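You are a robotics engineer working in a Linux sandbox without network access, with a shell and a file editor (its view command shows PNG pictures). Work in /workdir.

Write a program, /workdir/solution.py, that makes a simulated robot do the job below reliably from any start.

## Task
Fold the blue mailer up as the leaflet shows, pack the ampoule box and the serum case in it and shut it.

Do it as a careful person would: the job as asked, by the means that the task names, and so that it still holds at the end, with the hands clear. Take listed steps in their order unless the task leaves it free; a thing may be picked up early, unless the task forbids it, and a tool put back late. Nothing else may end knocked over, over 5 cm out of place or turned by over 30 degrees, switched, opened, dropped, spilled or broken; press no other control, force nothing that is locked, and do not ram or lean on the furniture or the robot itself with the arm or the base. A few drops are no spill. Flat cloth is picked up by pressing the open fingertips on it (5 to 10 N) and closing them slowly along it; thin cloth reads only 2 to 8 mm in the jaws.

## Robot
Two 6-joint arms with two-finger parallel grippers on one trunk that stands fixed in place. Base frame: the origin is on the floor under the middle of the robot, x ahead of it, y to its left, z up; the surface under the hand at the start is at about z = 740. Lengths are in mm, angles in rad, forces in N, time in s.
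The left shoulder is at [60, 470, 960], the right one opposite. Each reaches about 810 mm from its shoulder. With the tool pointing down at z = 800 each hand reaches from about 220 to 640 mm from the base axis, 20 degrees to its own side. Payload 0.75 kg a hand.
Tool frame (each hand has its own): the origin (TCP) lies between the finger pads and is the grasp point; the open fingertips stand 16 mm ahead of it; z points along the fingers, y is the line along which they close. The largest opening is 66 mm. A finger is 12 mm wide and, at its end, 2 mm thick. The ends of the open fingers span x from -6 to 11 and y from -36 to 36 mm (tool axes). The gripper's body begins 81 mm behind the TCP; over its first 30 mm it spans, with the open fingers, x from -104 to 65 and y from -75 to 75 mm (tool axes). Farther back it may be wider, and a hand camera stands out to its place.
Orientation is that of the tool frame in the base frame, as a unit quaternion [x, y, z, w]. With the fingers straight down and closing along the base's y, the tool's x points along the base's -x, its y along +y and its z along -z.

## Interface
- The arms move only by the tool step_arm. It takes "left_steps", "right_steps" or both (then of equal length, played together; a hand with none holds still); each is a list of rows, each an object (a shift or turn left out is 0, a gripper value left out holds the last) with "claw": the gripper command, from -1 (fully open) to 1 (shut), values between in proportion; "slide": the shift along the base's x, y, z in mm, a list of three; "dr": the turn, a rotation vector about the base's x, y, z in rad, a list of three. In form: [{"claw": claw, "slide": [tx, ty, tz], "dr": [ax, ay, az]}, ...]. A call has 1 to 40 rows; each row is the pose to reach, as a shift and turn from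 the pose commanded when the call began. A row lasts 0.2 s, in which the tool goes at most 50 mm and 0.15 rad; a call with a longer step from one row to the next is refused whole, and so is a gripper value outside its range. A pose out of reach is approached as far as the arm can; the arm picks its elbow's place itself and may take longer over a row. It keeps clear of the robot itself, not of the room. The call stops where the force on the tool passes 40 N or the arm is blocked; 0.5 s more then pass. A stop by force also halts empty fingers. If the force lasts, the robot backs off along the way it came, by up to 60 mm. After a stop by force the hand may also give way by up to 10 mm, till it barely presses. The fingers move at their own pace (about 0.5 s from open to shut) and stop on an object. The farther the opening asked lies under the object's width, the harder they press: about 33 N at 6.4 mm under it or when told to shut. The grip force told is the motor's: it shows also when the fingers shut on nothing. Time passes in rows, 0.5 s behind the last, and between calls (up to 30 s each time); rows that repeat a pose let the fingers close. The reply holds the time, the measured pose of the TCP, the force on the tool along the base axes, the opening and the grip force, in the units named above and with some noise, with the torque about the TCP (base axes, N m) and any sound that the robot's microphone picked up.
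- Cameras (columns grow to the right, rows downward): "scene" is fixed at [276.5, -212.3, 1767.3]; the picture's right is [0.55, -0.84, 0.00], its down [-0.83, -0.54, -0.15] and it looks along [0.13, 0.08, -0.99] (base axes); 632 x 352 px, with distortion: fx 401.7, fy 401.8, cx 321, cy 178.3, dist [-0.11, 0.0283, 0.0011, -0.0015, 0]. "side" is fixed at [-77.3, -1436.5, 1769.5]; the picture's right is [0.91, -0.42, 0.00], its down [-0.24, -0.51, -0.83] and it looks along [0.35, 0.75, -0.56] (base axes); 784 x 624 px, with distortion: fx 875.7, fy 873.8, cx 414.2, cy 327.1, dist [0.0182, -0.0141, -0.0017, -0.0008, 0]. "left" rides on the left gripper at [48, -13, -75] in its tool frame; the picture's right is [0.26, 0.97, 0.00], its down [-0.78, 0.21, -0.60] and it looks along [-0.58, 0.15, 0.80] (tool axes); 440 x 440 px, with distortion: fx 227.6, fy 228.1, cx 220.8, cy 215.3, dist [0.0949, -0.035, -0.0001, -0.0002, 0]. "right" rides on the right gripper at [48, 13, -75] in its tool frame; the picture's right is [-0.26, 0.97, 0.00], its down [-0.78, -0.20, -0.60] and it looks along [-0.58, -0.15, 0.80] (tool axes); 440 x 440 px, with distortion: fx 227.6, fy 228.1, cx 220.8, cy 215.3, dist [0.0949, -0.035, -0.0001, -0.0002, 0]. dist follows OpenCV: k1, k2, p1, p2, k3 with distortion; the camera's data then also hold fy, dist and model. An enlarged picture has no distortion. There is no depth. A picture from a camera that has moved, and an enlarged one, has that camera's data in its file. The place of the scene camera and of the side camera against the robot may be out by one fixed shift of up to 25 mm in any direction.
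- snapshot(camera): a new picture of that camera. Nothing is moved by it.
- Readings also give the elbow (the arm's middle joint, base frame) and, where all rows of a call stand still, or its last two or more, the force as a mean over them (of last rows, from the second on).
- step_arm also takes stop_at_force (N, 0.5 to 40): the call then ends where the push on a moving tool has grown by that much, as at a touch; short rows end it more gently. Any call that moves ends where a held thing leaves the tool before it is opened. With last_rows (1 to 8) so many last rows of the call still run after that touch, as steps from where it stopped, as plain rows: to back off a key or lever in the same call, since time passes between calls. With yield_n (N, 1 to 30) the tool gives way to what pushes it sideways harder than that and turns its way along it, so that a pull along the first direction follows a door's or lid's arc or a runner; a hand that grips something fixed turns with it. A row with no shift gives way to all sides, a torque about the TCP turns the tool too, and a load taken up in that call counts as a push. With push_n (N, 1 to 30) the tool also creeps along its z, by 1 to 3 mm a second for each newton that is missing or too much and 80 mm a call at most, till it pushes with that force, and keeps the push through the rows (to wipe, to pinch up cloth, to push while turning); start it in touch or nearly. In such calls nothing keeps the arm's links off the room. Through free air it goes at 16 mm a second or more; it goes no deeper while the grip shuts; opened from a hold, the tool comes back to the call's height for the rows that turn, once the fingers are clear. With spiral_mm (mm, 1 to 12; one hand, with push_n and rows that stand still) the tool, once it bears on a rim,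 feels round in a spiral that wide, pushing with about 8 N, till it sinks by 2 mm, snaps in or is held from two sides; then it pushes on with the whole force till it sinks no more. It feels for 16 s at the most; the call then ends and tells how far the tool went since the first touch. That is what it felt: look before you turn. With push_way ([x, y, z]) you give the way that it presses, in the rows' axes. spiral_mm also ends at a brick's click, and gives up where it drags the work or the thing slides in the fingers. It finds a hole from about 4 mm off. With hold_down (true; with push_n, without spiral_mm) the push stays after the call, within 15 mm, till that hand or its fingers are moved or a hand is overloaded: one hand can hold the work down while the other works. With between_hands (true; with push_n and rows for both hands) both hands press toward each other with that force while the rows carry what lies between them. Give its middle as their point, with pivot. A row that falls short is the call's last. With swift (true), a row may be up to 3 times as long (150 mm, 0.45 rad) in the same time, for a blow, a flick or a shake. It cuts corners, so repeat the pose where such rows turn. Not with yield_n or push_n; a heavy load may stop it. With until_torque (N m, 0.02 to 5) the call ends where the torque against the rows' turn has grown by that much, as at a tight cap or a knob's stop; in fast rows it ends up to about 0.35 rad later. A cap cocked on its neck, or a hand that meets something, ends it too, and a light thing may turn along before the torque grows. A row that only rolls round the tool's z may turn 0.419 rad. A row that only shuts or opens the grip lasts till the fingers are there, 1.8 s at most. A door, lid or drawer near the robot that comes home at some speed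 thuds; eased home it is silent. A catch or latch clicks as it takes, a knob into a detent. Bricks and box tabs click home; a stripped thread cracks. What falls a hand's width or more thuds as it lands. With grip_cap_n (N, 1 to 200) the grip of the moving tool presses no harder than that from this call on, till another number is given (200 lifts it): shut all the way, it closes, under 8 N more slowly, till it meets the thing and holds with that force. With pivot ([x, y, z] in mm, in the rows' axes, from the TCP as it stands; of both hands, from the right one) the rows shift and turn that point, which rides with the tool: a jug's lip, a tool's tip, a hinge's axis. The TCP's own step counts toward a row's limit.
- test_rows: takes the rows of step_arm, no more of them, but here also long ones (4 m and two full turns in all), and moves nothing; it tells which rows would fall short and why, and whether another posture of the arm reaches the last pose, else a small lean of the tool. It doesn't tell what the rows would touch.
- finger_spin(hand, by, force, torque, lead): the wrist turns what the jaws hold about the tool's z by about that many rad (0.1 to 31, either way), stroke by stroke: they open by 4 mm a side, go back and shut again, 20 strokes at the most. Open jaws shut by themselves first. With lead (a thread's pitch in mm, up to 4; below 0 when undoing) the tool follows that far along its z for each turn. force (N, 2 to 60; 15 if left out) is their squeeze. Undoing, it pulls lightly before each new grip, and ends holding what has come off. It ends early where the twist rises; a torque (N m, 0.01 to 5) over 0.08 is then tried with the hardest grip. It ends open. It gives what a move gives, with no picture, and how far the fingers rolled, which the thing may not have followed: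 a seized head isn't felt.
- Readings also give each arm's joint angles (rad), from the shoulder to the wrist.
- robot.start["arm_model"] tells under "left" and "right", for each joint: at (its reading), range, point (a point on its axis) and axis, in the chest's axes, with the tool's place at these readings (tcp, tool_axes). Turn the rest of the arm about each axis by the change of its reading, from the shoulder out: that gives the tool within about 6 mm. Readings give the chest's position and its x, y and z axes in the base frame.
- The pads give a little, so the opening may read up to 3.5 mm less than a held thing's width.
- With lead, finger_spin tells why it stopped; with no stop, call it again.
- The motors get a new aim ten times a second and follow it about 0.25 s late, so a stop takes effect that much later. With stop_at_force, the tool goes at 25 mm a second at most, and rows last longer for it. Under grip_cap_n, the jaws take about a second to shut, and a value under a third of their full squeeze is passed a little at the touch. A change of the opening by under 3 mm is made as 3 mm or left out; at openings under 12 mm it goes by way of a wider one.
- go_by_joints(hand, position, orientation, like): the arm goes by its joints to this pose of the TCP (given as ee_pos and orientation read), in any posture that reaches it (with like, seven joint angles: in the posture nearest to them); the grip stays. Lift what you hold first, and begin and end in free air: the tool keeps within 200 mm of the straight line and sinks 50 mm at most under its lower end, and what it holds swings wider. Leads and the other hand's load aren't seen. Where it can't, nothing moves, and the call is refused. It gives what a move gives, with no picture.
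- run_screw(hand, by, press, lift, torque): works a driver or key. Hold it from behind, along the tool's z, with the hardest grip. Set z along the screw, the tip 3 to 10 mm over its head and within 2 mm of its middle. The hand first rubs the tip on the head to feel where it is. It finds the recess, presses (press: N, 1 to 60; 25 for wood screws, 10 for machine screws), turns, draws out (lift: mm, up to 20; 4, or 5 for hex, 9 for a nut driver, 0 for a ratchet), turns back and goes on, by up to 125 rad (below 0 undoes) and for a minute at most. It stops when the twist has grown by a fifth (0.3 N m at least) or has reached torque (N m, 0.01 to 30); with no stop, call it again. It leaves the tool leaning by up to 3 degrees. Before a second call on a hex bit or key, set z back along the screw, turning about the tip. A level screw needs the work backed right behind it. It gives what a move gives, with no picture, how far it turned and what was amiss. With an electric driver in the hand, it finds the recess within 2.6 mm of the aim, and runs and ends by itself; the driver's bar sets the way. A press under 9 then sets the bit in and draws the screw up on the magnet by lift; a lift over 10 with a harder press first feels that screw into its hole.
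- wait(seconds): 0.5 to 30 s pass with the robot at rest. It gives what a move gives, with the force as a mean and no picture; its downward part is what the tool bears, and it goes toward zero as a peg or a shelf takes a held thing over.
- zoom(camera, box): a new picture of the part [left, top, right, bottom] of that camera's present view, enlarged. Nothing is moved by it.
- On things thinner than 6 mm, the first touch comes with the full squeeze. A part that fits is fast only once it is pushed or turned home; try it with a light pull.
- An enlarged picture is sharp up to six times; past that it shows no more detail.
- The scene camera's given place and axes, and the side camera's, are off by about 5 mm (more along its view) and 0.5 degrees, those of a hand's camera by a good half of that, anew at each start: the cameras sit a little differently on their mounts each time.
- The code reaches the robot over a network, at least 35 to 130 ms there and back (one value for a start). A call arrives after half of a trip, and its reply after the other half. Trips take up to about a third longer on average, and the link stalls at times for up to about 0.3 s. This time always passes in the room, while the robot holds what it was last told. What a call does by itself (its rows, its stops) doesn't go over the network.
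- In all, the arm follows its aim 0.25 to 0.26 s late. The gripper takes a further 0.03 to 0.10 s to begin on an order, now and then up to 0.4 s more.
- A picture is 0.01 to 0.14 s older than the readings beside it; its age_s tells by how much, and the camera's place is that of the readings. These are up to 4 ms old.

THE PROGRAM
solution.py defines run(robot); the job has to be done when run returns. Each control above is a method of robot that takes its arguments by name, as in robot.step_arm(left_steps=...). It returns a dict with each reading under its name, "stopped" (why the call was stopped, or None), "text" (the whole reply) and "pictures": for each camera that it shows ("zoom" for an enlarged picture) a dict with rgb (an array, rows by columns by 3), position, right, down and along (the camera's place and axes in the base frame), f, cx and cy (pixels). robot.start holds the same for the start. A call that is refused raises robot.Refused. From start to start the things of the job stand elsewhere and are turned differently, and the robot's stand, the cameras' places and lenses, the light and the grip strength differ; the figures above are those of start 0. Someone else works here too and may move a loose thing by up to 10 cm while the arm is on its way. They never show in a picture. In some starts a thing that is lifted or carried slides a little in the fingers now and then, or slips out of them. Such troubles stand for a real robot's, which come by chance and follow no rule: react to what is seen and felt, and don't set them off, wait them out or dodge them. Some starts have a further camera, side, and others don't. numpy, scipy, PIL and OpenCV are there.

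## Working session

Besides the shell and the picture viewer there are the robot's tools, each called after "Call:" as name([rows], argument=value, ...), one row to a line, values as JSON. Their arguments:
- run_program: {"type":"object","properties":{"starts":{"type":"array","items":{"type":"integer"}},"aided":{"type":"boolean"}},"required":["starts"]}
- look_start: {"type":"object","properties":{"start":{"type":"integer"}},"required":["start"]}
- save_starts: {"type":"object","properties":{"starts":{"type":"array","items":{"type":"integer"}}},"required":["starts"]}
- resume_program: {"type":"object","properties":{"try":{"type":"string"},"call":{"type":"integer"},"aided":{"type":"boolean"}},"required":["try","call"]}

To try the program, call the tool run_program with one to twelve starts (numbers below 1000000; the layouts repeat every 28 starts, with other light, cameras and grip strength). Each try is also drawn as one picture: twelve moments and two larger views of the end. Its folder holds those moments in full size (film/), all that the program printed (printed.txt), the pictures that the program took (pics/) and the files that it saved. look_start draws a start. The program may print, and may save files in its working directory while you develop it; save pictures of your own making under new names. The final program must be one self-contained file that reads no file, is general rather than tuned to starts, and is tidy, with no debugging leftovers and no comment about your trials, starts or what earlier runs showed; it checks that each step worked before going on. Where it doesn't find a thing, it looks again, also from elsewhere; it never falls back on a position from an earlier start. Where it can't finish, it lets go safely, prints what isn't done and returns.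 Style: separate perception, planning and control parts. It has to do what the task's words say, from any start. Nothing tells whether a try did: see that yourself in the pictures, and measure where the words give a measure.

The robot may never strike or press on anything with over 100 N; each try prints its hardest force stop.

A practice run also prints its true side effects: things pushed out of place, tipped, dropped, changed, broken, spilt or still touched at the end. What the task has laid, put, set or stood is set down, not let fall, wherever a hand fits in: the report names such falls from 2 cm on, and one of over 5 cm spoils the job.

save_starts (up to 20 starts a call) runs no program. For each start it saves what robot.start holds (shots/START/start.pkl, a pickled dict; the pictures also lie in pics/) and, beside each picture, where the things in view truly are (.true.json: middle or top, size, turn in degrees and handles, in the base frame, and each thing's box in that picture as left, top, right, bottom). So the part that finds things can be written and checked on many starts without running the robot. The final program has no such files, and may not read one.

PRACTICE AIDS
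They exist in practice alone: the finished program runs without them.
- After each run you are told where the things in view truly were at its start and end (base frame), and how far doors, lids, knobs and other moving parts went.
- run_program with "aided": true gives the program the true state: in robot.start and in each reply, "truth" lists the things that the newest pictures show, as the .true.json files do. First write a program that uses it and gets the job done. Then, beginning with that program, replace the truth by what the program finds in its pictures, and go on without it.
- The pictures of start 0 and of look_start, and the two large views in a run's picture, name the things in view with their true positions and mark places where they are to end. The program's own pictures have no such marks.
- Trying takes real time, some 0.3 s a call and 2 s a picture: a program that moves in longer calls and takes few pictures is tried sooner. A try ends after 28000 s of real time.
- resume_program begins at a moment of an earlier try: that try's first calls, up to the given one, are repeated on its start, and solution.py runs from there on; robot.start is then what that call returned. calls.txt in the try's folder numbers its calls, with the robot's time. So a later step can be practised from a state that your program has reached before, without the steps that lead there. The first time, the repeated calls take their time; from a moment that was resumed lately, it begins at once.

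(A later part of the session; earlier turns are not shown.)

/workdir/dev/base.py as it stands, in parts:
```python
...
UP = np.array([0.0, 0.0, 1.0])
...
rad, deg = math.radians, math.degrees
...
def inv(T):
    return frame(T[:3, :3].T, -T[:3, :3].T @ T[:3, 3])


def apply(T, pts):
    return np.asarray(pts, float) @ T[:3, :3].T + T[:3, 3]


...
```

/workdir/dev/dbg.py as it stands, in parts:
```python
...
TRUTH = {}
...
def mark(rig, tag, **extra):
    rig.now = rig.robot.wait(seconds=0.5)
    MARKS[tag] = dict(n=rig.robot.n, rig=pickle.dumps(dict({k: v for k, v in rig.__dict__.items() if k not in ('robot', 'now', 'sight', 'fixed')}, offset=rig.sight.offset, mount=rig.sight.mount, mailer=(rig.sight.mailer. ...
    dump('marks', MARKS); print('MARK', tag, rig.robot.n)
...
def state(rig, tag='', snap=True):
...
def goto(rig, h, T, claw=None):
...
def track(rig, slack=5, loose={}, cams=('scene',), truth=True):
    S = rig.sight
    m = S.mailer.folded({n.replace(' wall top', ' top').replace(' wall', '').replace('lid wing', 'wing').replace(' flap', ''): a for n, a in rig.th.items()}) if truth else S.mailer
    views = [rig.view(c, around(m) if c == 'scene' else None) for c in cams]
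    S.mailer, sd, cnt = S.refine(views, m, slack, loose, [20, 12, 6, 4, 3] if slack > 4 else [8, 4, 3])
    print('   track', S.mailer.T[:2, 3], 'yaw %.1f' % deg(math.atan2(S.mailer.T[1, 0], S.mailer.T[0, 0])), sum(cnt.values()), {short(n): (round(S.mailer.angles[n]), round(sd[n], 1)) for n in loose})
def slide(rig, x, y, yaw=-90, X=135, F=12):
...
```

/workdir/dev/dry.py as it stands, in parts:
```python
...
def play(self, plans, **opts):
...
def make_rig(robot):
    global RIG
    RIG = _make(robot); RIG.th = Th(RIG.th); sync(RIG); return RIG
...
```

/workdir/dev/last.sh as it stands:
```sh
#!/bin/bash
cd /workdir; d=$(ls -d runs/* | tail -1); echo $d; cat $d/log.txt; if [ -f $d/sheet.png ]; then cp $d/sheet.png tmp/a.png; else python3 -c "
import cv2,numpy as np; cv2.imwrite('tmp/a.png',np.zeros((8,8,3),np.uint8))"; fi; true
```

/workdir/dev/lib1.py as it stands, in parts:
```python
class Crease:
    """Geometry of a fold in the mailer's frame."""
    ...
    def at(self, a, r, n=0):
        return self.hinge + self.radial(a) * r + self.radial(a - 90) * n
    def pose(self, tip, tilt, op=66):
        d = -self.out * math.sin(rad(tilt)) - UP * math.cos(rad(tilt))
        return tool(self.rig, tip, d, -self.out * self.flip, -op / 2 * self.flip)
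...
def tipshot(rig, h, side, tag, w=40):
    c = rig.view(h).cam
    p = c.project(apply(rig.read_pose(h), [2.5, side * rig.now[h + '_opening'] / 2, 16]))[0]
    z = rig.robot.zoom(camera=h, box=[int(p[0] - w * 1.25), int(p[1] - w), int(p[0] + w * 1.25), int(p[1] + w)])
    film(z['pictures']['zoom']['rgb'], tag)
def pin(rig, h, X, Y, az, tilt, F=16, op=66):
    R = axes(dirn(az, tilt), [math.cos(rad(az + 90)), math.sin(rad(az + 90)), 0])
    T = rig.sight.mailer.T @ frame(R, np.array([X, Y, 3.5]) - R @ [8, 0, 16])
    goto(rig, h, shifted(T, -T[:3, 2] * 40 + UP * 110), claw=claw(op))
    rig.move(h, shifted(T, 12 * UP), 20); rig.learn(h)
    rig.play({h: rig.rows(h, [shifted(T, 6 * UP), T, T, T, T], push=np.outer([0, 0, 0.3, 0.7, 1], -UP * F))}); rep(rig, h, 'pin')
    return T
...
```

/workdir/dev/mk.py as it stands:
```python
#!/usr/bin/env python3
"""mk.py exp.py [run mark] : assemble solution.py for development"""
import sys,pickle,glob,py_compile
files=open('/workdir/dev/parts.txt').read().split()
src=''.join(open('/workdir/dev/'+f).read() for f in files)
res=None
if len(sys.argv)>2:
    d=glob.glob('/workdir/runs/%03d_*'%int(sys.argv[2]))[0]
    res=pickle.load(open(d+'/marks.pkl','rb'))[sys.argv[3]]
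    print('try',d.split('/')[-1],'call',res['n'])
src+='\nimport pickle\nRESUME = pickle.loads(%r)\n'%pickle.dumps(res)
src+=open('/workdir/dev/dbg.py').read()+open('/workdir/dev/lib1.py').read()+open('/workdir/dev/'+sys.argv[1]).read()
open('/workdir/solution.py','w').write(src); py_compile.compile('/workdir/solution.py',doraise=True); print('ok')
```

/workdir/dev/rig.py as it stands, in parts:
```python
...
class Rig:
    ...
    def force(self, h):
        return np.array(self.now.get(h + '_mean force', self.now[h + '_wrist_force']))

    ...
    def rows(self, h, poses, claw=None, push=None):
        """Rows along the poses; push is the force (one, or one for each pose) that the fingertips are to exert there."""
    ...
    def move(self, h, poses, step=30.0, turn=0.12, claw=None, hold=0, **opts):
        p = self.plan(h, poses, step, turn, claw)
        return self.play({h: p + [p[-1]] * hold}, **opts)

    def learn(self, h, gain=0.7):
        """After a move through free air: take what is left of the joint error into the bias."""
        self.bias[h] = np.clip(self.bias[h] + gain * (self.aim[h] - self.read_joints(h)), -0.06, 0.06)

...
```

```bash
/workdir/dev/last.sh
```

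```text
runs/025_start1
  B r tip [54.5  0.3 32.8] aim [56.1  0.  32.1] F [ 5.9 -5.5  3.1] q 0.00 0.84 0.78 op 66.0  
[B] t=165 ([367.0, -82.0, 741.0], -90.0, 0) RIW=123 ROW=86 RWT=15
[40] t=168 ([367.0, -82.0, 741.0], -90.0, 0) RIW=127 ROW=86 RWT=13
  sq r tip [97.5 -0.1 24.6] aim [95.5  0.  27. ] F [-1.6  1.6  4.1] q 0.00 0.85 0.79 op 31.0  
   grip 0.0
[32] t=170 ([367.0, -82.0, 741.0], -90.0, 0) RIW=139 ROW=85 RWT=13
  sq r tip [96.2  0.1 21.9] aim [95.5  0.  24. ] F [-2.2  1.9  3.9] q 0.00 0.83 0.79 op 22.5  
   grip 1.4
[24] t=171 ([367.0, -82.0, 741.0], -90.0, 0) RIW=148 ROW=86 RWT=13
  sq r tip [97.5  0.3 18.8] aim [95.5 -0.  22. ] F [-2.9  2.9  0.8] q 0.00 0.82 0.78 op 15.5  
   grip 1.1
[17] t=174 ([367.0, -82.0, 741.0], -90.0, 0) RIW=154 ROW=83 RWT=15
  sq r tip [97.8  0.4 17.7] aim [95.5 -0.  21. ] F [-6.5  6.2 -0.3] q 0.00 0.82 0.78 op 12.2  
   grip 1.4
[12] t=176 ([367.0, -82.0, 741.0], -90.0, 0) RIW=154 ROW=82 RWT=20
  sq r tip [95.9  0.4 18.3] aim [95.5  0.  20. ] F [-3.8  3.3 -1.1] q 0.00 0.81 0.77 op 8.5  
   grip 1.6
[8] t=178 ([367.0, -82.0, 741.0], -90.0, 0) RIW=154 ROW=84 RWT=24
  sq r tip [93.3 -0.3 18.3] aim [95.5  0.  20. ] F [-10.5   7.6   0.2] q 0.00 0.81 0.77 op 5.5  
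   grip 9.8
[3] t=180 ([367.0, -82.0, 741.0], -90.0, 0) RIW=154 ROW=87 RWT=26
[open] t=182 ([367.0, -82.0, 741.0], -90.0, 0) RIW=141 ROW=69 RWT=15
[open] t=184 ([367.0, -82.0, 741.0], -90.0, 0) RIW=93 ROW=53 RWT=11
   track [364.4 -79.2] yaw -90.3 [648. 594.] {}
  pin l tip [ 3.9 21.5  6.8] aim [-14.5   9.1 -35. ] F [10.1  9.9 22.1] q 1.02 0.62 -1.58 op 65.8  
  down r tip [  32.2 -123.2    2.3] aim [  35. -125.    0.] F [ 7.2 -4.4  6.1] q -0.12 0.67 2.74 op 65.8  
  cap r tip [  30.2 -115.9    1.8] aim [  35.  -108.5    1.4] F [  5.8 -10.5  11.1] q -0.12 0.67 2.74 op 32.8  
    grip 10.3
[] t=206 ([366.0, -80.0, 741.0], -90.0, 0) RIW=93 ROW=52 RWT=11
  8 r tip [  30.3 -112.7    4.6] aim [  30.3 -112.7    4.6] F [ 1.6 -1.6  1.9] q -0.10 0.69 2.73 op 21.8 stopped in row 3 (left hand): the force on the tool passed its limit at 40 N (the readings are from after the stop); the commanded pose is now the measured one stops so far: 1, the hardest at 40 N | stopped in row 3 (left hand): the force on the tool passed its limit at 40 N (the readings are from after the stop); the commanded pose is now the measured one
    grip 1.0
[] t=208 ([374.0, -79.0, 741.0], -89.0, 0) FW=1 RIW=92 ROW=51
  37 r tip [ 29.7 -75.2  48.1] aim [ 35.  -78.8  44.1] F [ 0.4 -0.6 -6. ] q -0.11 0.79 2.69 op 0.0  stops so far: 1, the hardest at 40 N
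    grip 17.9
[] t=211 ([378.0, -79.0, 741.0], -88.0, 0) RIW=92 ROW=50
[rest] t=212 ([378.0, -79.0, 741.0], -88.0, 0) RIW=92 ROW=50 RWT=11
MARK front 188
```

View /workdir/tmp/a.png

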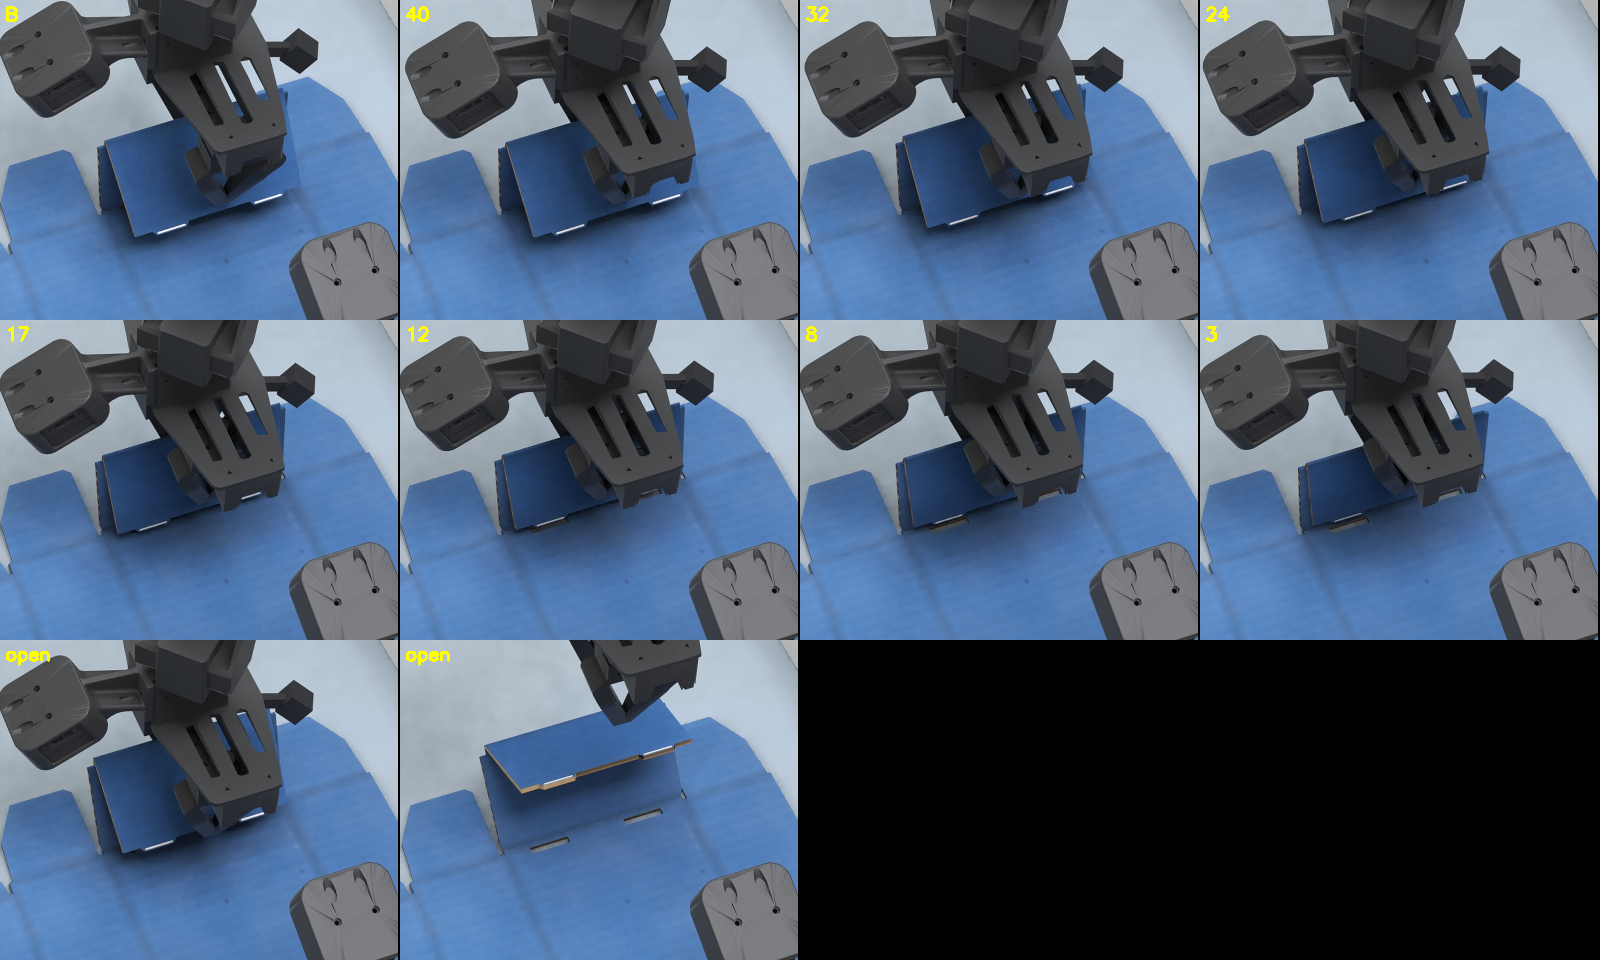

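```bash
cd /workdir/dev
cat > e18.py <<'EOF'
def main(robot):
    rig = make_rig(robot); S = rig.sight
    h = 'right'; track(rig, truth=False)
    pin(rig, 'left', 0, 22, -5, 45, F=13)
    c = Crease(rig, [35, -59, 1.5], [0, -1, 0], 1); r = 62
    P = lambda a, r, dz=0: c.pose(c.at(a, r) + UP * dz, 5)
    def tell(tag):
        t = {t['name'][12:]: t for t in rig.robot.snapshot(camera='right')['truth']}
        op = rig.now[h + '_opening']; M = S.mailer.T
        print(tag, 'tip', apply(inv(M) @ rig.pose(h), [2.5, -op / 2, 16]), 'op', op, 'grip', rig.now[h + '_finger_force'], 'FW', t['front wall']['now'], 'edge z %.1f' % (62 * math.sin(rad(t['front wall']['now']))), t['front wall']['pivot'],
              'FR', M[:3, :3].T @ rig.force(h), 'FL', M[:3, :3].T @ rig.force('left'), 'L', apply(inv(M) @ rig.pose('left'), [8, 0, 16]), rig.now['stopped'] or ''); tipshot(rig, h, -1, tag, 25)
    goto(rig, h, P(0, r + 15, 80), claw=-1)
    for cap, steps in ((8, [[a] for a in (1.5, 3, 4.5, 6, 8, 10, 13)]), (8, [[3, 9, 16, 24, 30]])):
        rig.move(h, P(0, r + 6, 10), 15, claw=-1, hold=2); rig.learn(h)
        rig.play({h: rig.rows(h, [P(0, r + 4, 4), P(0, r + 4, 0), P(0, r + 4, -1.5), P(0, r + 4, -1.5)])}); tell('down')
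        rig.play({h: rig.rows(h, [P(0, r + 4, -1.5)] * 3, claw=1)}, grip_cap_n=cap); tell('cap')
        for A in steps:
            rig.play({h: rig.rows(h, [P(a, r + 4) for a in A])}); tell(str(A[-1]))
        rig.move(h, P(28, r + 25), 8, claw=-1); state(rig, 'rest')
EOF
python3 mk.py e18.py 18 placed
```

```text
try 018_start1 call 57
ok
```

Call:
resume_program(try="018_start1", call=57, aided=true)

```text
start 1: the program ran to its end; ended at 161 s after 65 calls; force stops 0; side effects: trial box is still touched; picture: runs/026_start1/film.png
truly, at the start (base frame, mm): blue mailer middle [380.0, -159.0, 741.0], turned -94.0 degrees; ampoule box middle [359.0, 198.0, 749.0], turned 43.0 degrees; blue mailer inside top [384.0, -160.0, 743.0], turned -94.0 degrees; serum case middle [412.0, -496.0, 749.0], turned 93.0 degrees; blue mailer left inner wall middle [392.0, 31.0, 741.0], turned to 0.0 degrees (shut 90.0, open 0.0); blue mailer left wall top middle [390.0, -2.0, 741.0], turned to 0.0 degrees (shut 90.0, open 0.0); blue mailer left outer wall middle [388.0, -36.0, 741.0], turned to -0.0 degrees (shut 90.0, open 0.0); blue mailer left front ear middle [299.0, -38.0, 741.0], turned to -0.0 degrees (shut 90.0, open 0.0); blue mailer right inner wall middle [367.0, -350.0, 741.0], turned to 0.0 degrees (shut 90.0, open 0.0); blue mailer right wall top middle [369.0, -317.0, 741.0], turned to 0.0 degrees (shut 90.0, open 0.0); blue mailer left back ear middle [475.0, -49.0, 741.0], turned to 0.0 degrees (shut 90.0, open 0.0); blue mailer right outer wall middle [372.0, -283.0, 741.0], turned to -0.0 degrees (shut 90.0, open 0.0); blue mailer right back ear middle [460.0, -281.0, 741.0], turned to 0.0 degrees (shut 90.0, open 0.0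); blue mailer right front ear middle [284.0, -269.0, 741.0], turned to -0.0 degrees (shut 90.0, open 0.0); blue mailer front wall middle [291.0, -154.0, 741.0], turned to 0.0 degrees (shut 90.0, open 0.0); blue mailer back wall middle [469.0, -165.0, 741.0], turned to -0.0 degrees (shut 90.0, open 0.0)
truly, at the end (base frame, mm): blue mailer middle [374.0, -81.0, 741.0], turned -89.0 degrees; ampoule box middle [359.0, 198.0, 749.0], turned 43.0 degrees; blue mailer inside top [378.0, -81.0, 743.0], turned -89.0 degrees; serum case middle [412.0, -496.0, 749.0], turned 93.0 degrees; blue mailer back wall middle [464.0, -79.0, 741.0], turned to 0.0 degrees (shut 90.0, open 0.0); blue mailer front wall middle [285.0, -82.0, 742.0], turned to 1.2 degrees (shut 90.0, open 0.0); blue mailer right front ear middle [288.0, -198.0, 742.0], turned to 0.1 degrees (shut 90.0, open 0.0); blue mailer left outer wall middle [372.0, 43.0, 742.0], turned to 0.9 degrees (shut 90.0, open 0.0); blue mailer left back ear middle [460.0, 37.0, 742.0], turned to 0.0 degrees (shut 90.0, open 0.0); blue mailer right outer wall middle [376.0, -205.0, 742.0], turned to 0.2 degrees (shut 90.0, open 0.0); blue mailer right back ear middle [464.0, -195.0, 742.0], turned to 0.1 degrees (shut 90.0, open 0.0); blue mailer left wall top middle [371.0, 77.0, 742.0], turned to 0.3 degrees (shut 90.0, open 0.0); blue mailer left front ear middle [284.0, 34.0, 742.0], turned to 0.0 degrees (shut 90.0, open 0.0); blue mailer lid middle [551.0, -78.0, 742.0], turned to -0.0 degrees (shut 90.0, open 0.0); blue mailer right wall top middle [376.0, -239.0, 742.0], turned to 0.5 degrees (shut 90.0, open 0.0); blue mailer left inner wall middle [371.0, 110.0, 743.0], turned to -0.0 degrees (shut 90.0, open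 0.0)
truly, parts that move: blue mailer left inner wall turns from 90 (shut) to 0 (open) degrees: 0 at the start, 0 to 0 on the way, -0 at the end; blue mailer left wall top turns from 90 (shut) to 0 (open) degrees: 0 at the start, 0 to 0.6 on the way, 0.3 at the end; blue mailer left outer wall turns from 90 (shut) to 0 (open) degrees: -0 at the start, -0 to 0.9 on the way, 0.9 at the end; blue mailer left front ear turns from 90 (shut) to 0 (open) degrees: -0 at the start, -0 to -0 on the way, 0 at the end; blue mailer right inner wall turns from 90 (shut) to 0 (open) degrees: 0 at the start, 0 to 0 on the way, -0 at the end; blue mailer right wall top turns from 90 (shut) to 0 (open) degrees: 0 at the start, 0 to 0.7 on the way, 0.5 at the end; blue mailer left back ear turns from 90 (shut) to 0 (open) degrees: 0 at the start, 0 to 0 on the way, 0 at the end; blue mailer right outer wall turns from 90 (shut) to 0 (open) degrees: -0 at the start, -0 to 0.2 on the way, 0.2 at the end
```

```bash
/workdir/dev/last.sh
```

```text
runs/026_start1
   track [365.8 -81.5] yaw -90.3 [746. 721.] {}
  pin l tip [ 3.9 22.5  6.2] aim [ -7.9  13.7 -20.7] F [ 5.   3.4 17.8] q 1.02 0.62 -1.57 op 65.8  
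down tip [  34.6 -124.8    2.2] op 66.0 grip 0.4 FW 0.1 edge z 0.1 [308.0, -83.0, 741.0] FR [10.  -4.3  7.9] FL [ 4.6  3.3 16.5] L [-0.3 22.7  2.7] 
cap tip [  32.2 -116.3    2. ] op 33.2 grip 6.3 FW 0.0 edge z 0.0 [309.0, -82.0, 741.0] FR [ 7.  -8.6 10.3] FL [ 3.8  3.6 17.3] L [-1.3 24.   2.2] 
1.5 tip [  32.6 -115.6    2.9] op 30.0 grip 5.7 FW 0.8 edge z 0.9 [309.0, -82.0, 741.0] FR [-1.7 -7.  -5.3] FL [ 3.5  3.5 17. ] L [-1.2 24.1  2.8] 
3 tip [  32.4 -113.9    3.5] op 26.8 grip 5.7 FW 1.7 edge z 1.8 [310.0, -82.0, 741.0] FR [-5.4 -6.5 -5.4] FL [ 3.   5.2 16.5] L [-1.8 25.2  2.8] 
4.5 tip [  32.5 -112.7    4.4] op 23.5 grip 6.0 FW 2.5 edge z 2.7 [312.0, -82.0, 741.0] FR [-5.6 -7.2 -5.6] FL [ 2.4  5.1 17.8] L [-2.5 26.3  2.8] 
6 tip [  32.4 -111.7    6.1] op 19.8 grip 4.1 FW 4.1 edge z 4.4 [313.0, -82.0, 741.0] FR [ 0.3 -8.6 -6.9] FL [ 1.9  5.1 17.1] L [-2.9 27.3  2.7] 
8 tip [  32.8 -109.5    8.3] op 15.0 grip 5.5 FW 5.2 edge z 5.6 [315.0, -82.0, 741.0] FR [-1.6 -9.8 -6.7] FL [ 3.2  5.1 17.4] L [-3.1 27.3  2.5] 
10 tip [ 34.9 -92.9  14.6] op 0.0 grip 10.8 FW 0.6 edge z 0.6 [315.0, -82.0, 741.0] FR [-1.2  0.3 -4.2] FL [ 1.3  3.7 18.1] L [-3.8 28.4  2.5] 
13 tip [ 33.7 -91.4  18.7] op 0.0 grip 11.2 FW 0.6 edge z 0.6 [315.0, -82.0, 741.0] FR [-1.7  0.8 -6. ] FL [ 1.6  3.3 18.1] L [-3.8 28.4  2.5] 
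[rest] t=147 ([374.0, -81.0, 741.0], -89.0, 0) 
down tip [  33.6 -124.5    2. ] op 66.0 grip 0.5 FW 0.6 edge z 0.6 [315.0, -82.0, 741.0] FR [ 6.2 -3.2 10.9] FL [ 0.9  4.1 18.3] L [-4.3 28.   1.8] 
cap tip [  31.7 -108.8    1.6] op 29.8 grip 7.0 FW 0.2 edge z 0.2 [315.0, -82.0, 741.0] FR [ 4.6 -5.6  8.4] FL [ 1.4  3.7 17.6] L [-4.3 28.   1.8] 
30 tip [ 34.  -89.9  36.2] op 11.0 grip 0.1 FW 1.2 edge z 1.3 [315.0, -82.0, 741.0] FR [ 2.  -0.1 -5.7] FL [ 0.2  2.7 18.4] L [-3.6 26.9  1.8] 
[rest] t=161 ([374.0, -81.0, 741.0], -89.0, 0) FW=1
```

View /workdir/tmp/a.png

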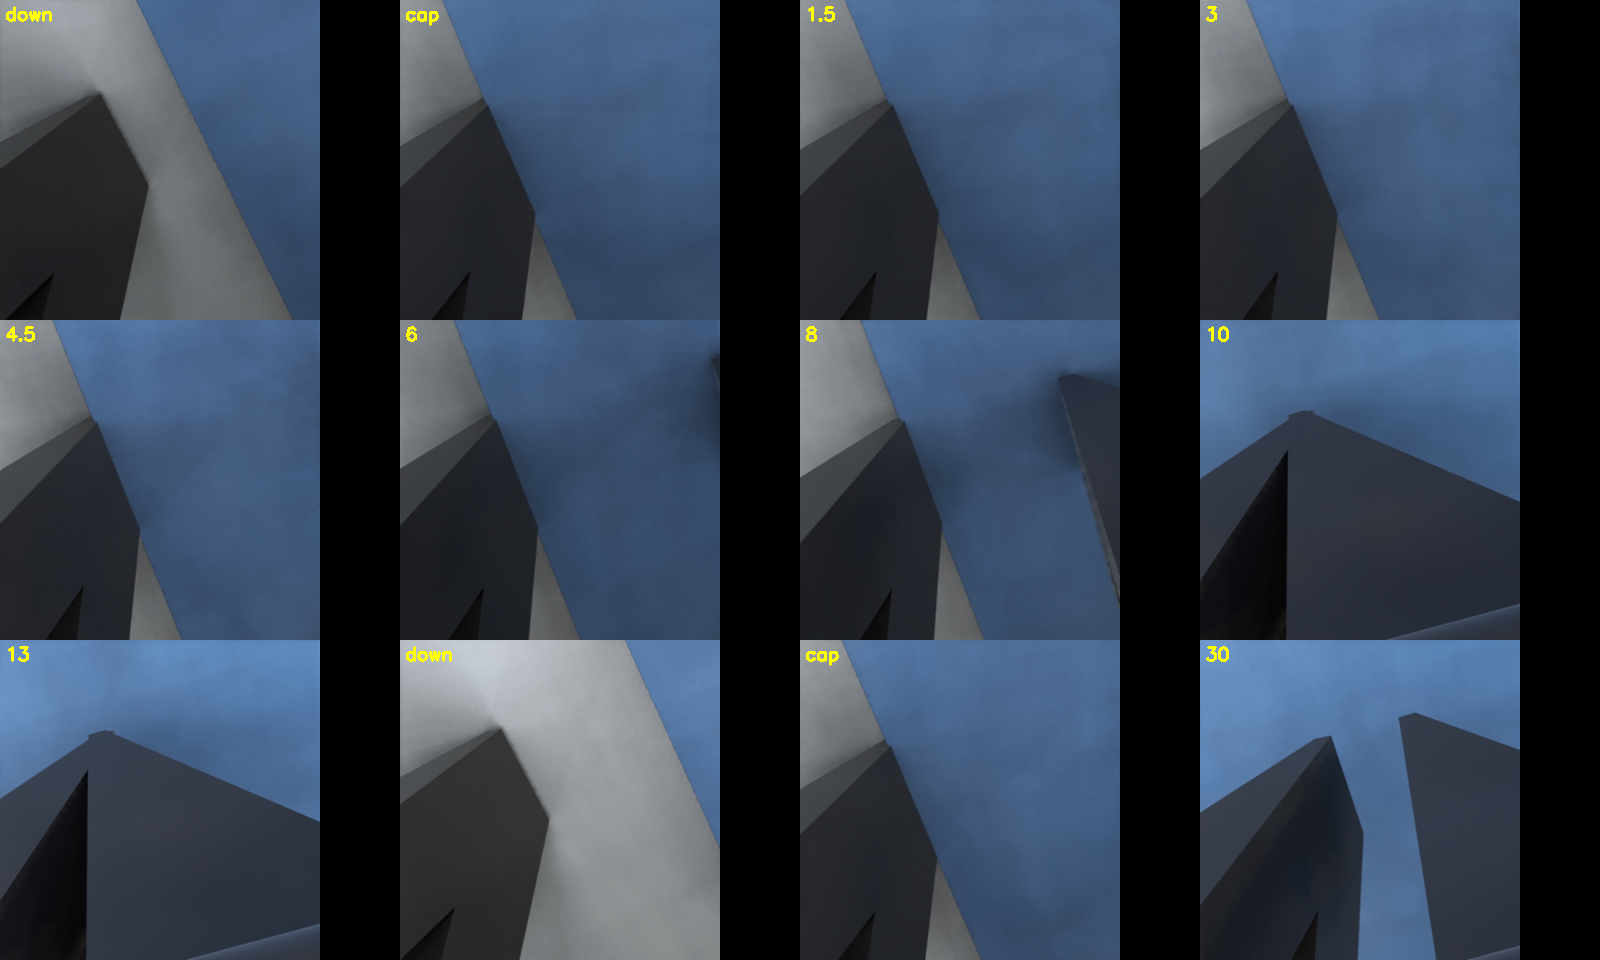

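```bash
cd /workdir/dev; python3 - <<'EOF'
s=open('e18.py').read()
s=s.replace("UP * dz, 5)","UP * dz, 11)").replace("[35, -59, 1.5]","[30, -59, 1.5]").replace("F=13","F=15")
s=s.replace("((8, [[a] for a in (1.5, 3, 4.5, 6, 8, 10, 13)]), (8, [[3, 9, 16, 24, 30]]))","((6, [[2, 4], [6], [8], [10], [13], [16, 20], [24, 28]]),)")
s=s.replace("[P(0, r + 4, -1.5)] * 3, claw=1)","[P(0, r + 3, -1.5)] * 3, claw=1, push=-c.MR @ c.out * 3 - UP * 2)").replace("[P(a, r + 4) for a in A])","[P(a, r + 2) for a in A], push=-c.MR @ c.out * 4)")
s=s.replace("    pin(rig","    slide(rig, 385, -82, X=125, F=12) if 0 else None\n    pin(rig")
open('e18.py','w').write(s)
EOF
python3 mk.py e18.py 18 placed; sed 's/tell(.*$/pass/; s/def pass/def tell(tag):/' e18.py > /tmp/e.py; python3 - <<'EOF'
import numpy as np, math
# rail end vs stand for tilt 11
for t in (5,11): print(t, 367-124-97*math.sin(math.radians(t))-42*math.cos(math.radians(t)), 740+97*math.cos(math.radians(t))-42*math.sin(math.radians(t)))
EOF
```

```text
try 018_start1 call 57
ok
5 192.70571563362387 832.9703445194978
11 183.26318574367326 827.2038589886085
```

Call:
resume_program(try="018_start1", call=57, aided=true)

```text
start 1: the program ran to its end; ended at 144 s after 48 calls; force stops 0; side effects: trial box is still touched; picture: runs/027_start1/film.png
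truly, at the start (base frame, mm): blue mailer middle [380.0, -159.0, 741.0], turned -94.0 degrees; ampoule box middle [359.0, 198.0, 749.0], turned 43.0 degrees; blue mailer inside top [384.0, -160.0, 743.0], turned -94.0 degrees; serum case middle [412.0, -496.0, 749.0], turned 93.0 degrees; blue mailer left inner wall middle [392.0, 31.0, 741.0], turned to 0.0 degrees (shut 90.0, open 0.0); blue mailer left wall top middle [390.0, -2.0, 741.0], turned to 0.0 degrees (shut 90.0, open 0.0); blue mailer left outer wall middle [388.0, -36.0, 741.0], turned to -0.0 degrees (shut 90.0, open 0.0); blue mailer left front ear middle [299.0, -38.0, 741.0], turned to -0.0 degrees (shut 90.0, open 0.0); blue mailer right inner wall middle [367.0, -350.0, 741.0], turned to 0.0 degrees (shut 90.0, open 0.0); blue mailer right wall top middle [369.0, -317.0, 741.0], turned to 0.0 degrees (shut 90.0, open 0.0); blue mailer left back ear middle [475.0, -49.0, 741.0], turned to 0.0 degrees (shut 90.0, open 0.0); blue mailer right outer wall middle [372.0, -283.0, 741.0], turned to -0.0 degrees (shut 90.0, open 0.0); blue mailer right back ear middle [460.0, -281.0, 741.0], turned to 0.0 degrees (shut 90.0, open 0.0); blue mailer right front ear middle [284.0, -269.0, 741.0], turned to -0.0 degrees (shut 90.0, open 0.0); blue mailer front wall middle [291.0, -154.0, 741.0], turned to 0.0 degrees (shut 90.0, open 0.0); blue mailer back wall middle [469.0, -165.0, 741.0], turned to -0.0 degrees (shut 90.0, open 0.0)
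truly, at the end (base frame, mm): blue mailer middle [368.0, -83.0, 741.0], turned -90.0 degrees; ampoule box middle [359.0, 198.0, 749.0], turned 43.0 degrees; blue mailer inside top [372.0, -83.0, 743.0], turned -90.0 degrees; serum case middle [412.0, -496.0, 749.0], turned 93.0 degrees; blue mailer back wall middle [458.0, -83.0, 742.0], turned to 0.0 degrees (shut 90.0, open 0.0); blue mailer front wall middle [279.0, -83.0, 741.0], turned to 0.0 degrees (shut 90.0, open 0.0); blue mailer right front ear middle [280.0, -199.0, 742.0], turned to 0.1 degrees (shut 90.0, open 0.0); blue mailer left outer wall middle [368.0, 41.0, 742.0], turned to 0.2 degrees (shut 90.0, open 0.0); blue mailer left back ear middle [456.0, 33.0, 742.0], turned to 0.0 degrees (shut 90.0, open 0.0); blue mailer right outer wall middle [368.0, -207.0, 742.0], turned to 0.1 degrees (shut 90.0, open 0.0); blue mailer right back ear middle [456.0, -199.0, 742.0], turned to 0.1 degrees (shut 90.0, open 0.0); blue mailer left wall top middle [368.0, 75.0, 742.0], turned to 0.5 degrees (shut 90.0, open 0.0); blue mailer left front ear middle [280.0, 33.0, 742.0], turned to 0.0 degrees (shut 90.0, open 0.0); blue mailer lid middle [546.0, -83.0, 742.0], turned to -0.0 degrees (shut 90.0, open 0.0); blue mailer right wall top middle [368.0, -241.0, 742.0], turned to 0.6 degrees (shut 90.0, open 0.0); blue mailer left inner wall middle [368.0, 108.0, 742.0], turned to -0.0 degrees (shut 90.0, open 0.0)
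truly, parts that move: blue mailer left inner wall turns from 90 (shut) to 0 (open) degrees: 0 at the start, 0 to 0 on the way, -0 at the end; blue mailer left wall top turns from 90 (shut) to 0 (open) degrees: 0 at the start, 0 to 0.6 on the way, 0.5 at the end; blue mailer left outer wall turns from 90 (shut) to 0 (open) degrees: -0 at the start, -0 to 0.2 on the way, 0.2 at the end; blue mailer left front ear turns from 90 (shut) to 0 (open) degrees: -0 at the start, -0 to -0 on the way, 0 at the end; blue mailer right inner wall turns from 90 (shut) to 0 (open) degrees: 0 at the start, 0 to 0 on the way, -0 at the end; blue mailer right wall top turns from 90 (shut) to 0 (open) degrees: 0 at the start, 0 to 0.7 on the way, 0.6 at the end; blue mailer left back ear turns from 90 (shut) to 0 (open) degrees: 0 at the start, 0 to 0 on the way, 0 at the end; blue mailer right outer wall turns from 90 (shut) to 0 (open) degrees: -0 at the start, -0 to 0.1 on the way, 0.1 at the end
```

```bash
/workdir/dev/last.sh
```

```text
runs/027_start1
   track [365.8 -81.5] yaw -90.3 [746. 721.] {}
  pin l tip [ 3.3 22.1  6.7] aim [ -9.8  12.4 -24.9] F [ 6.7  5.9 18.5] q 1.01 0.62 -1.57 op 65.8  
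down tip [  28.2 -124.     3.9] op 65.8 grip 0.1 FW 0.1 edge z 0.1 [308.0, -83.0, 741.0] FR [ 4.3 -0.9  2.8] FL [ 6.9  5.  19.5] L [-1.  22.   2.8] 
cap tip [  30.8 -116.7    2.4] op 54.0 grip 3.2 FW 0.0 edge z 0.0 [308.0, -83.0, 741.0] FR [ 6.9 -5.3  4. ] FL [ 6.   5.2 18.3] L [-1.  22.4  2.8] 
4 tip [  30.9 -115.4    6.1] op 46.8 grip 4.6 FW 3.7 edge z 4.0 [309.0, -83.0, 741.0] FR [-3.2 -5.6 -7.1] FL [ 4.9  4.5 18.7] L [-1.9 22.5  2. ] 
6 tip [  31.  -115.1    8.1] op 46.8 grip 4.1 FW 5.5 edge z 5.9 [309.0, -83.0, 741.0] FR [-1.6 -7.1 -7.1] FL [ 5.1  3.7 18.7] L [-1.9 22.5  2. ] 
8 tip [  31.4 -114.9    9.3] op 46.5 grip 3.7 FW 7.2 edge z 7.8 [309.0, -83.0, 741.0] FR [-1.8 -6.1 -7.1] FL [ 6.   5.  18.6] L [-1.9 22.5  2. ] 
10 tip [  31.4 -114.2   12.2] op 45.0 grip 3.9 FW 9.6 edge z 10.3 [309.0, -83.0, 741.0] FR [-0.9 -6.8 -7.5] FL [ 4.7  4.3 18.9] L [-1.9 22.5  2. ] 
13 tip [  31.6 -105.3   20.6] op 43.5 grip 0.2 FW 0.0 edge z 0.0 [309.0, -83.0, 741.0] FR [ 1.6 -1.4 -4.7] FL [ 3.9  3.3 19. ] L [-1.6 23.2  3.3] 
20 tip [ 30.9 -91.4  29.7] op 19.5 grip 0.1 FW 0.0 edge z 0.0 [309.0, -83.0, 741.0] FR [-0.1  0.1 -5.3] FL [ 4.3  3.9 19. ] L [-1.6 23.2  3.3] 
28 tip [ 31.8 -77.4  39. ] op 0.0 grip 10.1 FW 0.0 edge z 0.0 [309.0, -83.0, 741.0] FR [ 1.7 -2.  -6.3] FL [ 3.2  4.2 19.6] L [-1.6 23.2  3.3] 
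[rest] t=143 ([368.0, -83.0, 741.0], -90.0, 0) 
```

```bash
cd /workdir/dev; python3 - <<'EOF'
s=open('e18.py').read()
s=s.replace("((6, [[2, 4], [6], [8], [10], [13], [16, 20], [24, 28]]),)","((10, [[2, 4, 6], [8], [10], [12], [14], [16, 20], [24, 28]]),)")
s=s.replace("rig.play({h: rig.rows(h, [P(0, r + 3, -1.5)] * 3, claw=1, push=-c.MR @ c.out * 3 - UP * 2)}, grip_cap_n=cap)","rig.play({'left': rig.rows('left', [H] * 2, push=c.MR @ c.out * 5 - UP * 14)}); rig.play({h: rig.rows(h, [P(0, r + 3, -1.5)] * 3, claw=1, push=-c.MR @ c.out * 6 - UP * 4)}, grip_cap_n=cap)").replace("c.out * 4)","c.out * 8)")
s=s.replace("    pin(rig","    H = pin(rig")
open('e18.py','w').write(s)
EOF
python3 mk.py e18.py 18 placed
```

```text
try 018_start1 call 57
ok
```

Call:
resume_program(try="018_start1", call=57, aided=true)

```text
start 1: the program ran to its end; ended at 145 s after 49 calls; force stops 0; side effects: trial box is still touched; picture: runs/028_start1/film.png
truly, at the start (base frame, mm): blue mailer middle [380.0, -159.0, 741.0], turned -94.0 degrees; ampoule box middle [359.0, 198.0, 749.0], turned 43.0 degrees; blue mailer inside top [384.0, -160.0, 743.0], turned -94.0 degrees; serum case middle [412.0, -496.0, 749.0], turned 93.0 degrees; blue mailer left inner wall middle [392.0, 31.0, 741.0], turned to 0.0 degrees (shut 90.0, open 0.0); blue mailer left wall top middle [390.0, -2.0, 741.0], turned to 0.0 degrees (shut 90.0, open 0.0); blue mailer left outer wall middle [388.0, -36.0, 741.0], turned to -0.0 degrees (shut 90.0, open 0.0); blue mailer left front ear middle [299.0, -38.0, 741.0], turned to -0.0 degrees (shut 90.0, open 0.0); blue mailer right inner wall middle [367.0, -350.0, 741.0], turned to 0.0 degrees (shut 90.0, open 0.0);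 blue mailer right wall top middle [369.0, -317.0, 741.0], turned to 0.0 degrees (shut 90.0, open 0.0); blue mailer left back ear middle [475.0, -49.0, 741.0], turned to 0.0 degrees (shut 90.0, open 0.0); blue mailer right outer wall middle [372.0, -283.0, 741.0], turned to -0.0 degrees (shut 90.0, open 0.0); blue mailer right back ear middle [460.0, -281.0, 741.0], turned to 0.0 degrees (shut 90.0, open 0.0); blue mailer right front ear middle [284.0, -269.0, 741.0], turned to -0.0 degrees (shut 90.0, open 0.0); blue mailer front wall middle [291.0, -154.0, 741.0], turned to 0.0 degrees (shut 90.0, open 0.0); blue mailer back wall middle [469.0, -165.0, 741.0], turned to -0.0 degrees (shut 90.0, open 0.0)
truly, at the end (base frame, mm): blue mailer middle [369.0, -83.0, 741.0], turned -90.0 degrees; ampoule box middle [359.0, 198.0, 749.0], turned 43.0 degrees; blue mailer inside top [373.0, -83.0, 743.0], turned -90.0 degrees; serum case middle [412.0, -496.0, 749.0], turned 93.0 degrees; blue mailer front wall middle [280.0, -84.0, 742.0], turned to 0.3 degrees (shut 90.0, open 0.0); blue mailer back wall middle [459.0, -83.0, 742.0], turned to 0.1 degrees (shut 90.0, open 0.0); blue mailer right front ear middle [282.0, -200.0, 742.0], turned to 0.1 degrees (shut 90.0, open 0.0); blue mailer left outer wall middle [369.0, 41.0, 742.0], turned to 0.9 degrees (shut 90.0, open 0.0); blue mailer left back ear middle [457.0, 33.0, 742.0], turned to 0.0 degrees (shut 90.0, open 0.0); blue mailer right outer wall middle [370.0, -207.0, 742.0], turned to 0.2 degrees (shut 90.0, open 0.0); blue mailer right back ear middle [458.0, -199.0, 742.0], turned to 0.1 degrees (shut 90.0, open 0.0); blue mailer left wall top middle [369.0, 75.0, 742.0], turned to 0.4 degrees (shut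 90.0, open 0.0); blue mailer left front ear middle [281.0, 32.0, 742.0], turned to 0.0 degrees (shut 90.0, open 0.0); blue mailer lid middle [547.0, -82.0, 742.0], turned to -0.0 degrees (shut 90.0, open 0.0); blue mailer right wall top middle [370.0, -241.0, 742.0], turned to 0.4 degrees (shut 90.0, open 0.0); blue mailer left inner wall middle [368.0, 108.0, 743.0], turned to -0.0 degrees (shut 90.0, open 0.0)
truly, parts that move: blue mailer left inner wall turns from 90 (shut) to 0 (open) degrees: 0 at the start, 0 to 0 on the way, -0 at the end; blue mailer left wall top turns from 90 (shut) to 0 (open) degrees: 0 at the start, 0 to 0.6 on the way, 0.4 at the end; blue mailer left outer wall turns from 90 (shut) to 0 (open) degrees: -0 at the start, -0 to 1 on the way, 0.9 at the end; blue mailer left front ear turns from 90 (shut) to 0 (open) degrees: -0 at the start, -0 to -0 on the way, 0 at the end; blue mailer right inner wall turns from 90 (shut) to 0 (open) degrees: 0 at the start, -0.1 to 0 on the way, -0.1 at the end; blue mailer right wall top turns from 90 (shut) to 0 (open) degrees: 0 at the start, 0 to 0.7 on the way, 0.4 at the end; blue mailer left back ear turns from 90 (shut) to 0 (open) degrees: 0 at the start, 0 to 0 on the way, 0 at the end; blue mailer right outer wall turns from 90 (shut) to 0 (open) degrees: -0 at the start, -0 to 0.2 on the way, 0.2 at the end
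```

```bash
/workdir/dev/last.sh
```

```text
runs/028_start1
   track [365.8 -81.5] yaw -90.3 [746. 721.] {}
  pin l tip [ 3.2 21.6  6.3] aim [ -9.8  12.4 -24.9] F [ 3.6  2.8 20.2] q 1.01 0.62 -1.57 op 65.8  
down tip [  28.  -123.7    3.9] op 65.8 grip 0.1 FW 0.1 edge z 0.1 [308.0, -84.0, 741.0] FR [ 4.6 -1.1  2.8] FL [ 2.2  0.4 20. ] L [-0.9 22.2  2.3] 
cap tip [  30.2 -117.9    1.8] op 51.5 grip 6.0 FW 0.0 edge z 0.0 [307.0, -83.0, 741.0] FR [  5.5 -11.1   6.4] FL [ 1.4  6.9 17.2] L [-1.9 21.1  2.5] 
6 tip [  31.3 -115.3    8. ] op 44.5 grip 5.7 FW 5.9 edge z 6.4 [309.0, -83.0, 741.0] FR [ -1.1 -10.7  -6.9] FL [-0.2  7.6 16.4] L [-1.7 21.   2.7] 
8 tip [  30.9 -113.9    9.5] op 41.0 grip 6.8 FW 6.1 edge z 6.6 [310.0, -84.0, 742.0] FR [  1.1 -13.4  -6.4] FL [ 0.5  8.6 17.8] L [-2.6 21.7  2.4] 
10 tip [ 31.4 -84.4  22.2] op 12.8 grip 0.1 FW 0.3 edge z 0.3 [311.0, -84.0, 741.0] FR [ 1.5 -0.1 -4.6] FL [-0.3  6.4 19.3] L [-2.6 21.7  2.4] 
12 tip [ 32.1 -76.8  24.9] op 0.0 grip 18.1 FW 0.3 edge z 0.3 [311.0, -84.0, 741.0] FR [ 0.7 -0.5 -5.6] FL [-0.7  6.  19.4] L [-2.6 21.7  2.4] 
14 tip [ 31.6 -76.2  27.8] op 0.0 grip 18.3 FW 0.3 edge z 0.3 [311.0, -84.0, 741.0] FR [ 0.7 -0.7 -5.6] FL [-0.3  6.5 18.7] L [-2.6 21.7  2.4] 
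20 tip [ 32.6 -74.7  33.3] op 0.0 grip 17.4 FW 0.3 edge z 0.3 [311.0, -84.0, 741.0] FR [ 0.1 -1.3 -5.4] FL [-1.   5.7 19. ] L [-2.6 21.7  2.4] 
28 tip [ 32.3 -70.9  41.4] op 0.0 grip 17.9 FW 0.3 edge z 0.3 [310.0, -84.0, 741.0] FR [ 1.1 -0.7 -5.7] FL [-1.7  6.2 20. ] L [-2.6 21.7  2.4] 
[rest] t=144 ([369.0, -83.0, 741.0], -90.0, 0) 
```

View /workdir/tmp/a.png

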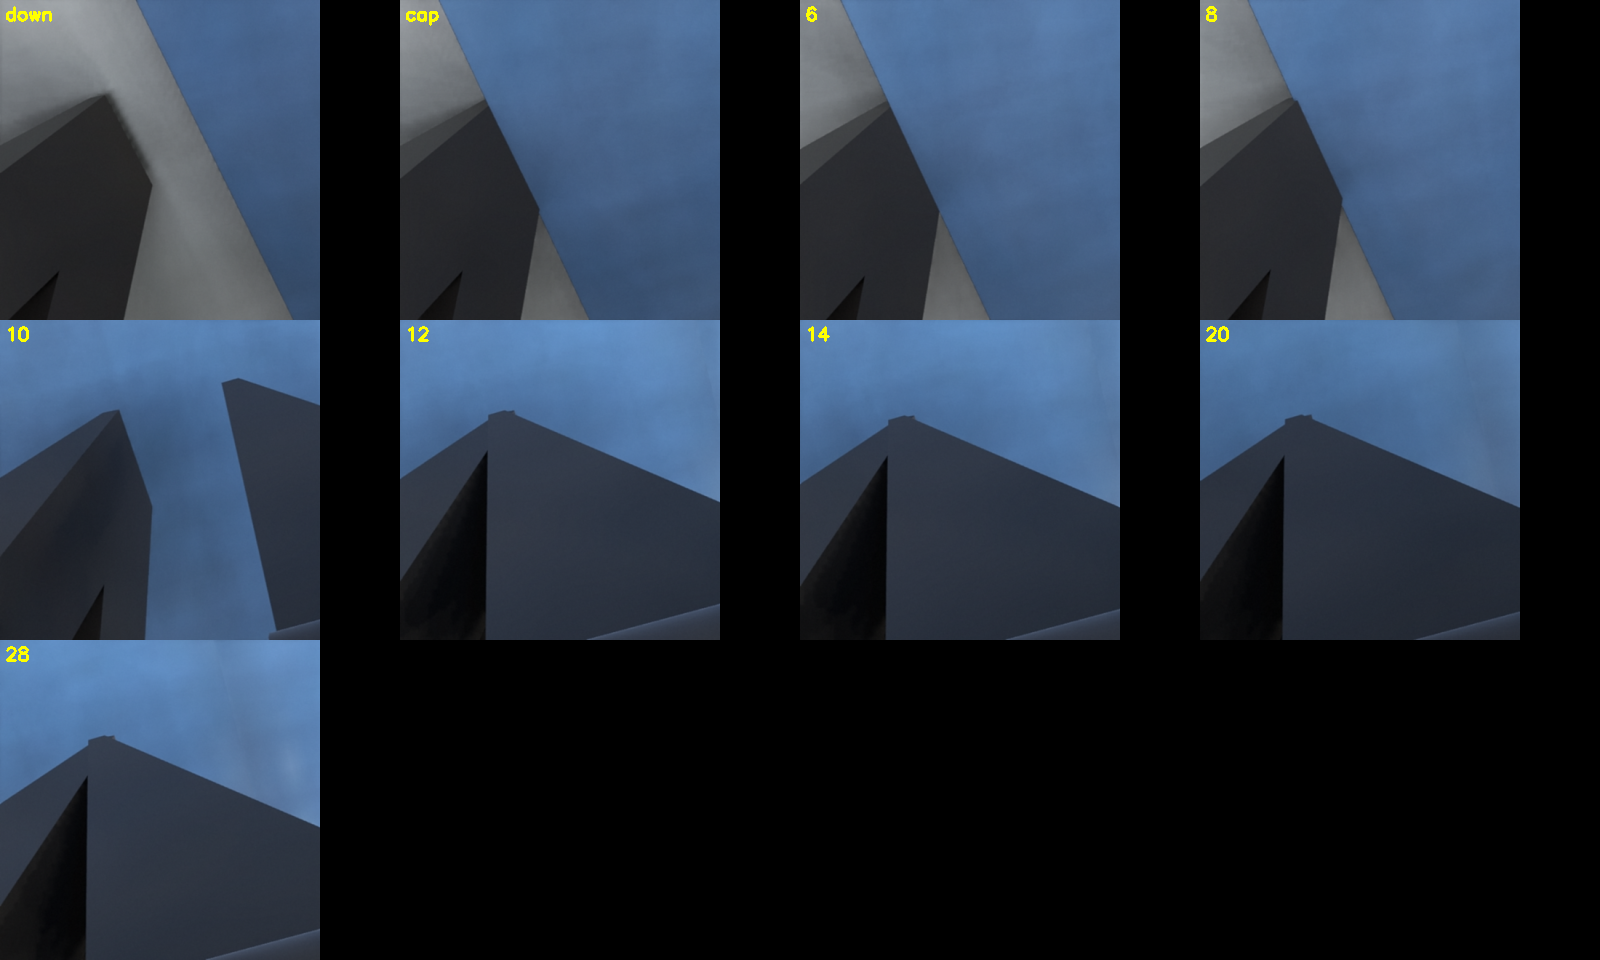

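```bash
cd /workdir/dev; cat > e19.py <<'EOF'
def main(robot):
    rig = make_rig(robot); S = rig.sight
    h = 'right'; track(rig, truth=False)
    H = pin(rig, 'left', 0, 22, -5, 45, F=15)
    c = Crease(rig, [30, -59, 1.5], [0, -1, 0], 1); r = 62
    P = lambda a, r, dz=0: c.pose(c.at(a, r) + UP * dz, 9)
    def tell(tag, shot=True):
        t = {t['name'][12:]: t for t in rig.robot.snapshot(camera='right')['truth']}
        op = rig.now[h + '_opening']; M = S.mailer.T
        print(tag, 'tip', apply(inv(M) @ rig.pose(h), [2.5, -op / 2, 16]), 'op', op, 'grip', rig.now[h + '_finger_force'], 'FW', t['front wall']['now'], 'edge z %.1f' % (62 * math.sin(rad(t['front wall']['now']))), t['front wall']['pivot'],
              'FR', M[:3, :3].T @ rig.force(h), rig.now['stopped'] or '')
        if shot: tipshot(rig, h, -1, tag, 25)
    goto(rig, h, P(0, r + 15, 80), claw=-1)
    for cap, steps in ((4, [[2, 3.5]]), (5, [[2, 4, 6], [8, 10], [12, 14], [17, 20, 24, 28]]), (5, [[2, 4, 6], [8, 10], [12, 14], [17, 20, 24, 28]])):
        rig.move(h, P(0, r + 6, 10), 15, claw=-1, hold=2); rig.learn(h)
        rig.play({h: rig.rows(h, [P(0, r + 4, 4), P(0, r + 4, 0), P(0, r + 4, -1.5), P(0, r + 4, -1.5)], push=np.outer([0, 0, .5, 1], -UP * 2))}); tell('down', False)
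        rig.play({h: rig.rows(h, [P(0, r + 3, -1.5)] * 3, claw=1, push=-c.MR @ c.out * 2 - UP * 3)}, grip_cap_n=cap); tell('cap')
        for A in steps:
            rig.play({h: rig.rows(h, [P(a, r + 2) for a in A], push=-c.MR @ c.out * 3)}); tell(str(A[-1]))
        rig.move(h, P(A[-1], r + 10), 3, claw=-1, hold=2); tell('rest', False)
        if TRUTH['front wall']['now'] > 4: break
    mark(rig, 'front')
EOF
python3 mk.py e19.py 18 placed
```

```text
try 018_start1 call 57
ok
```

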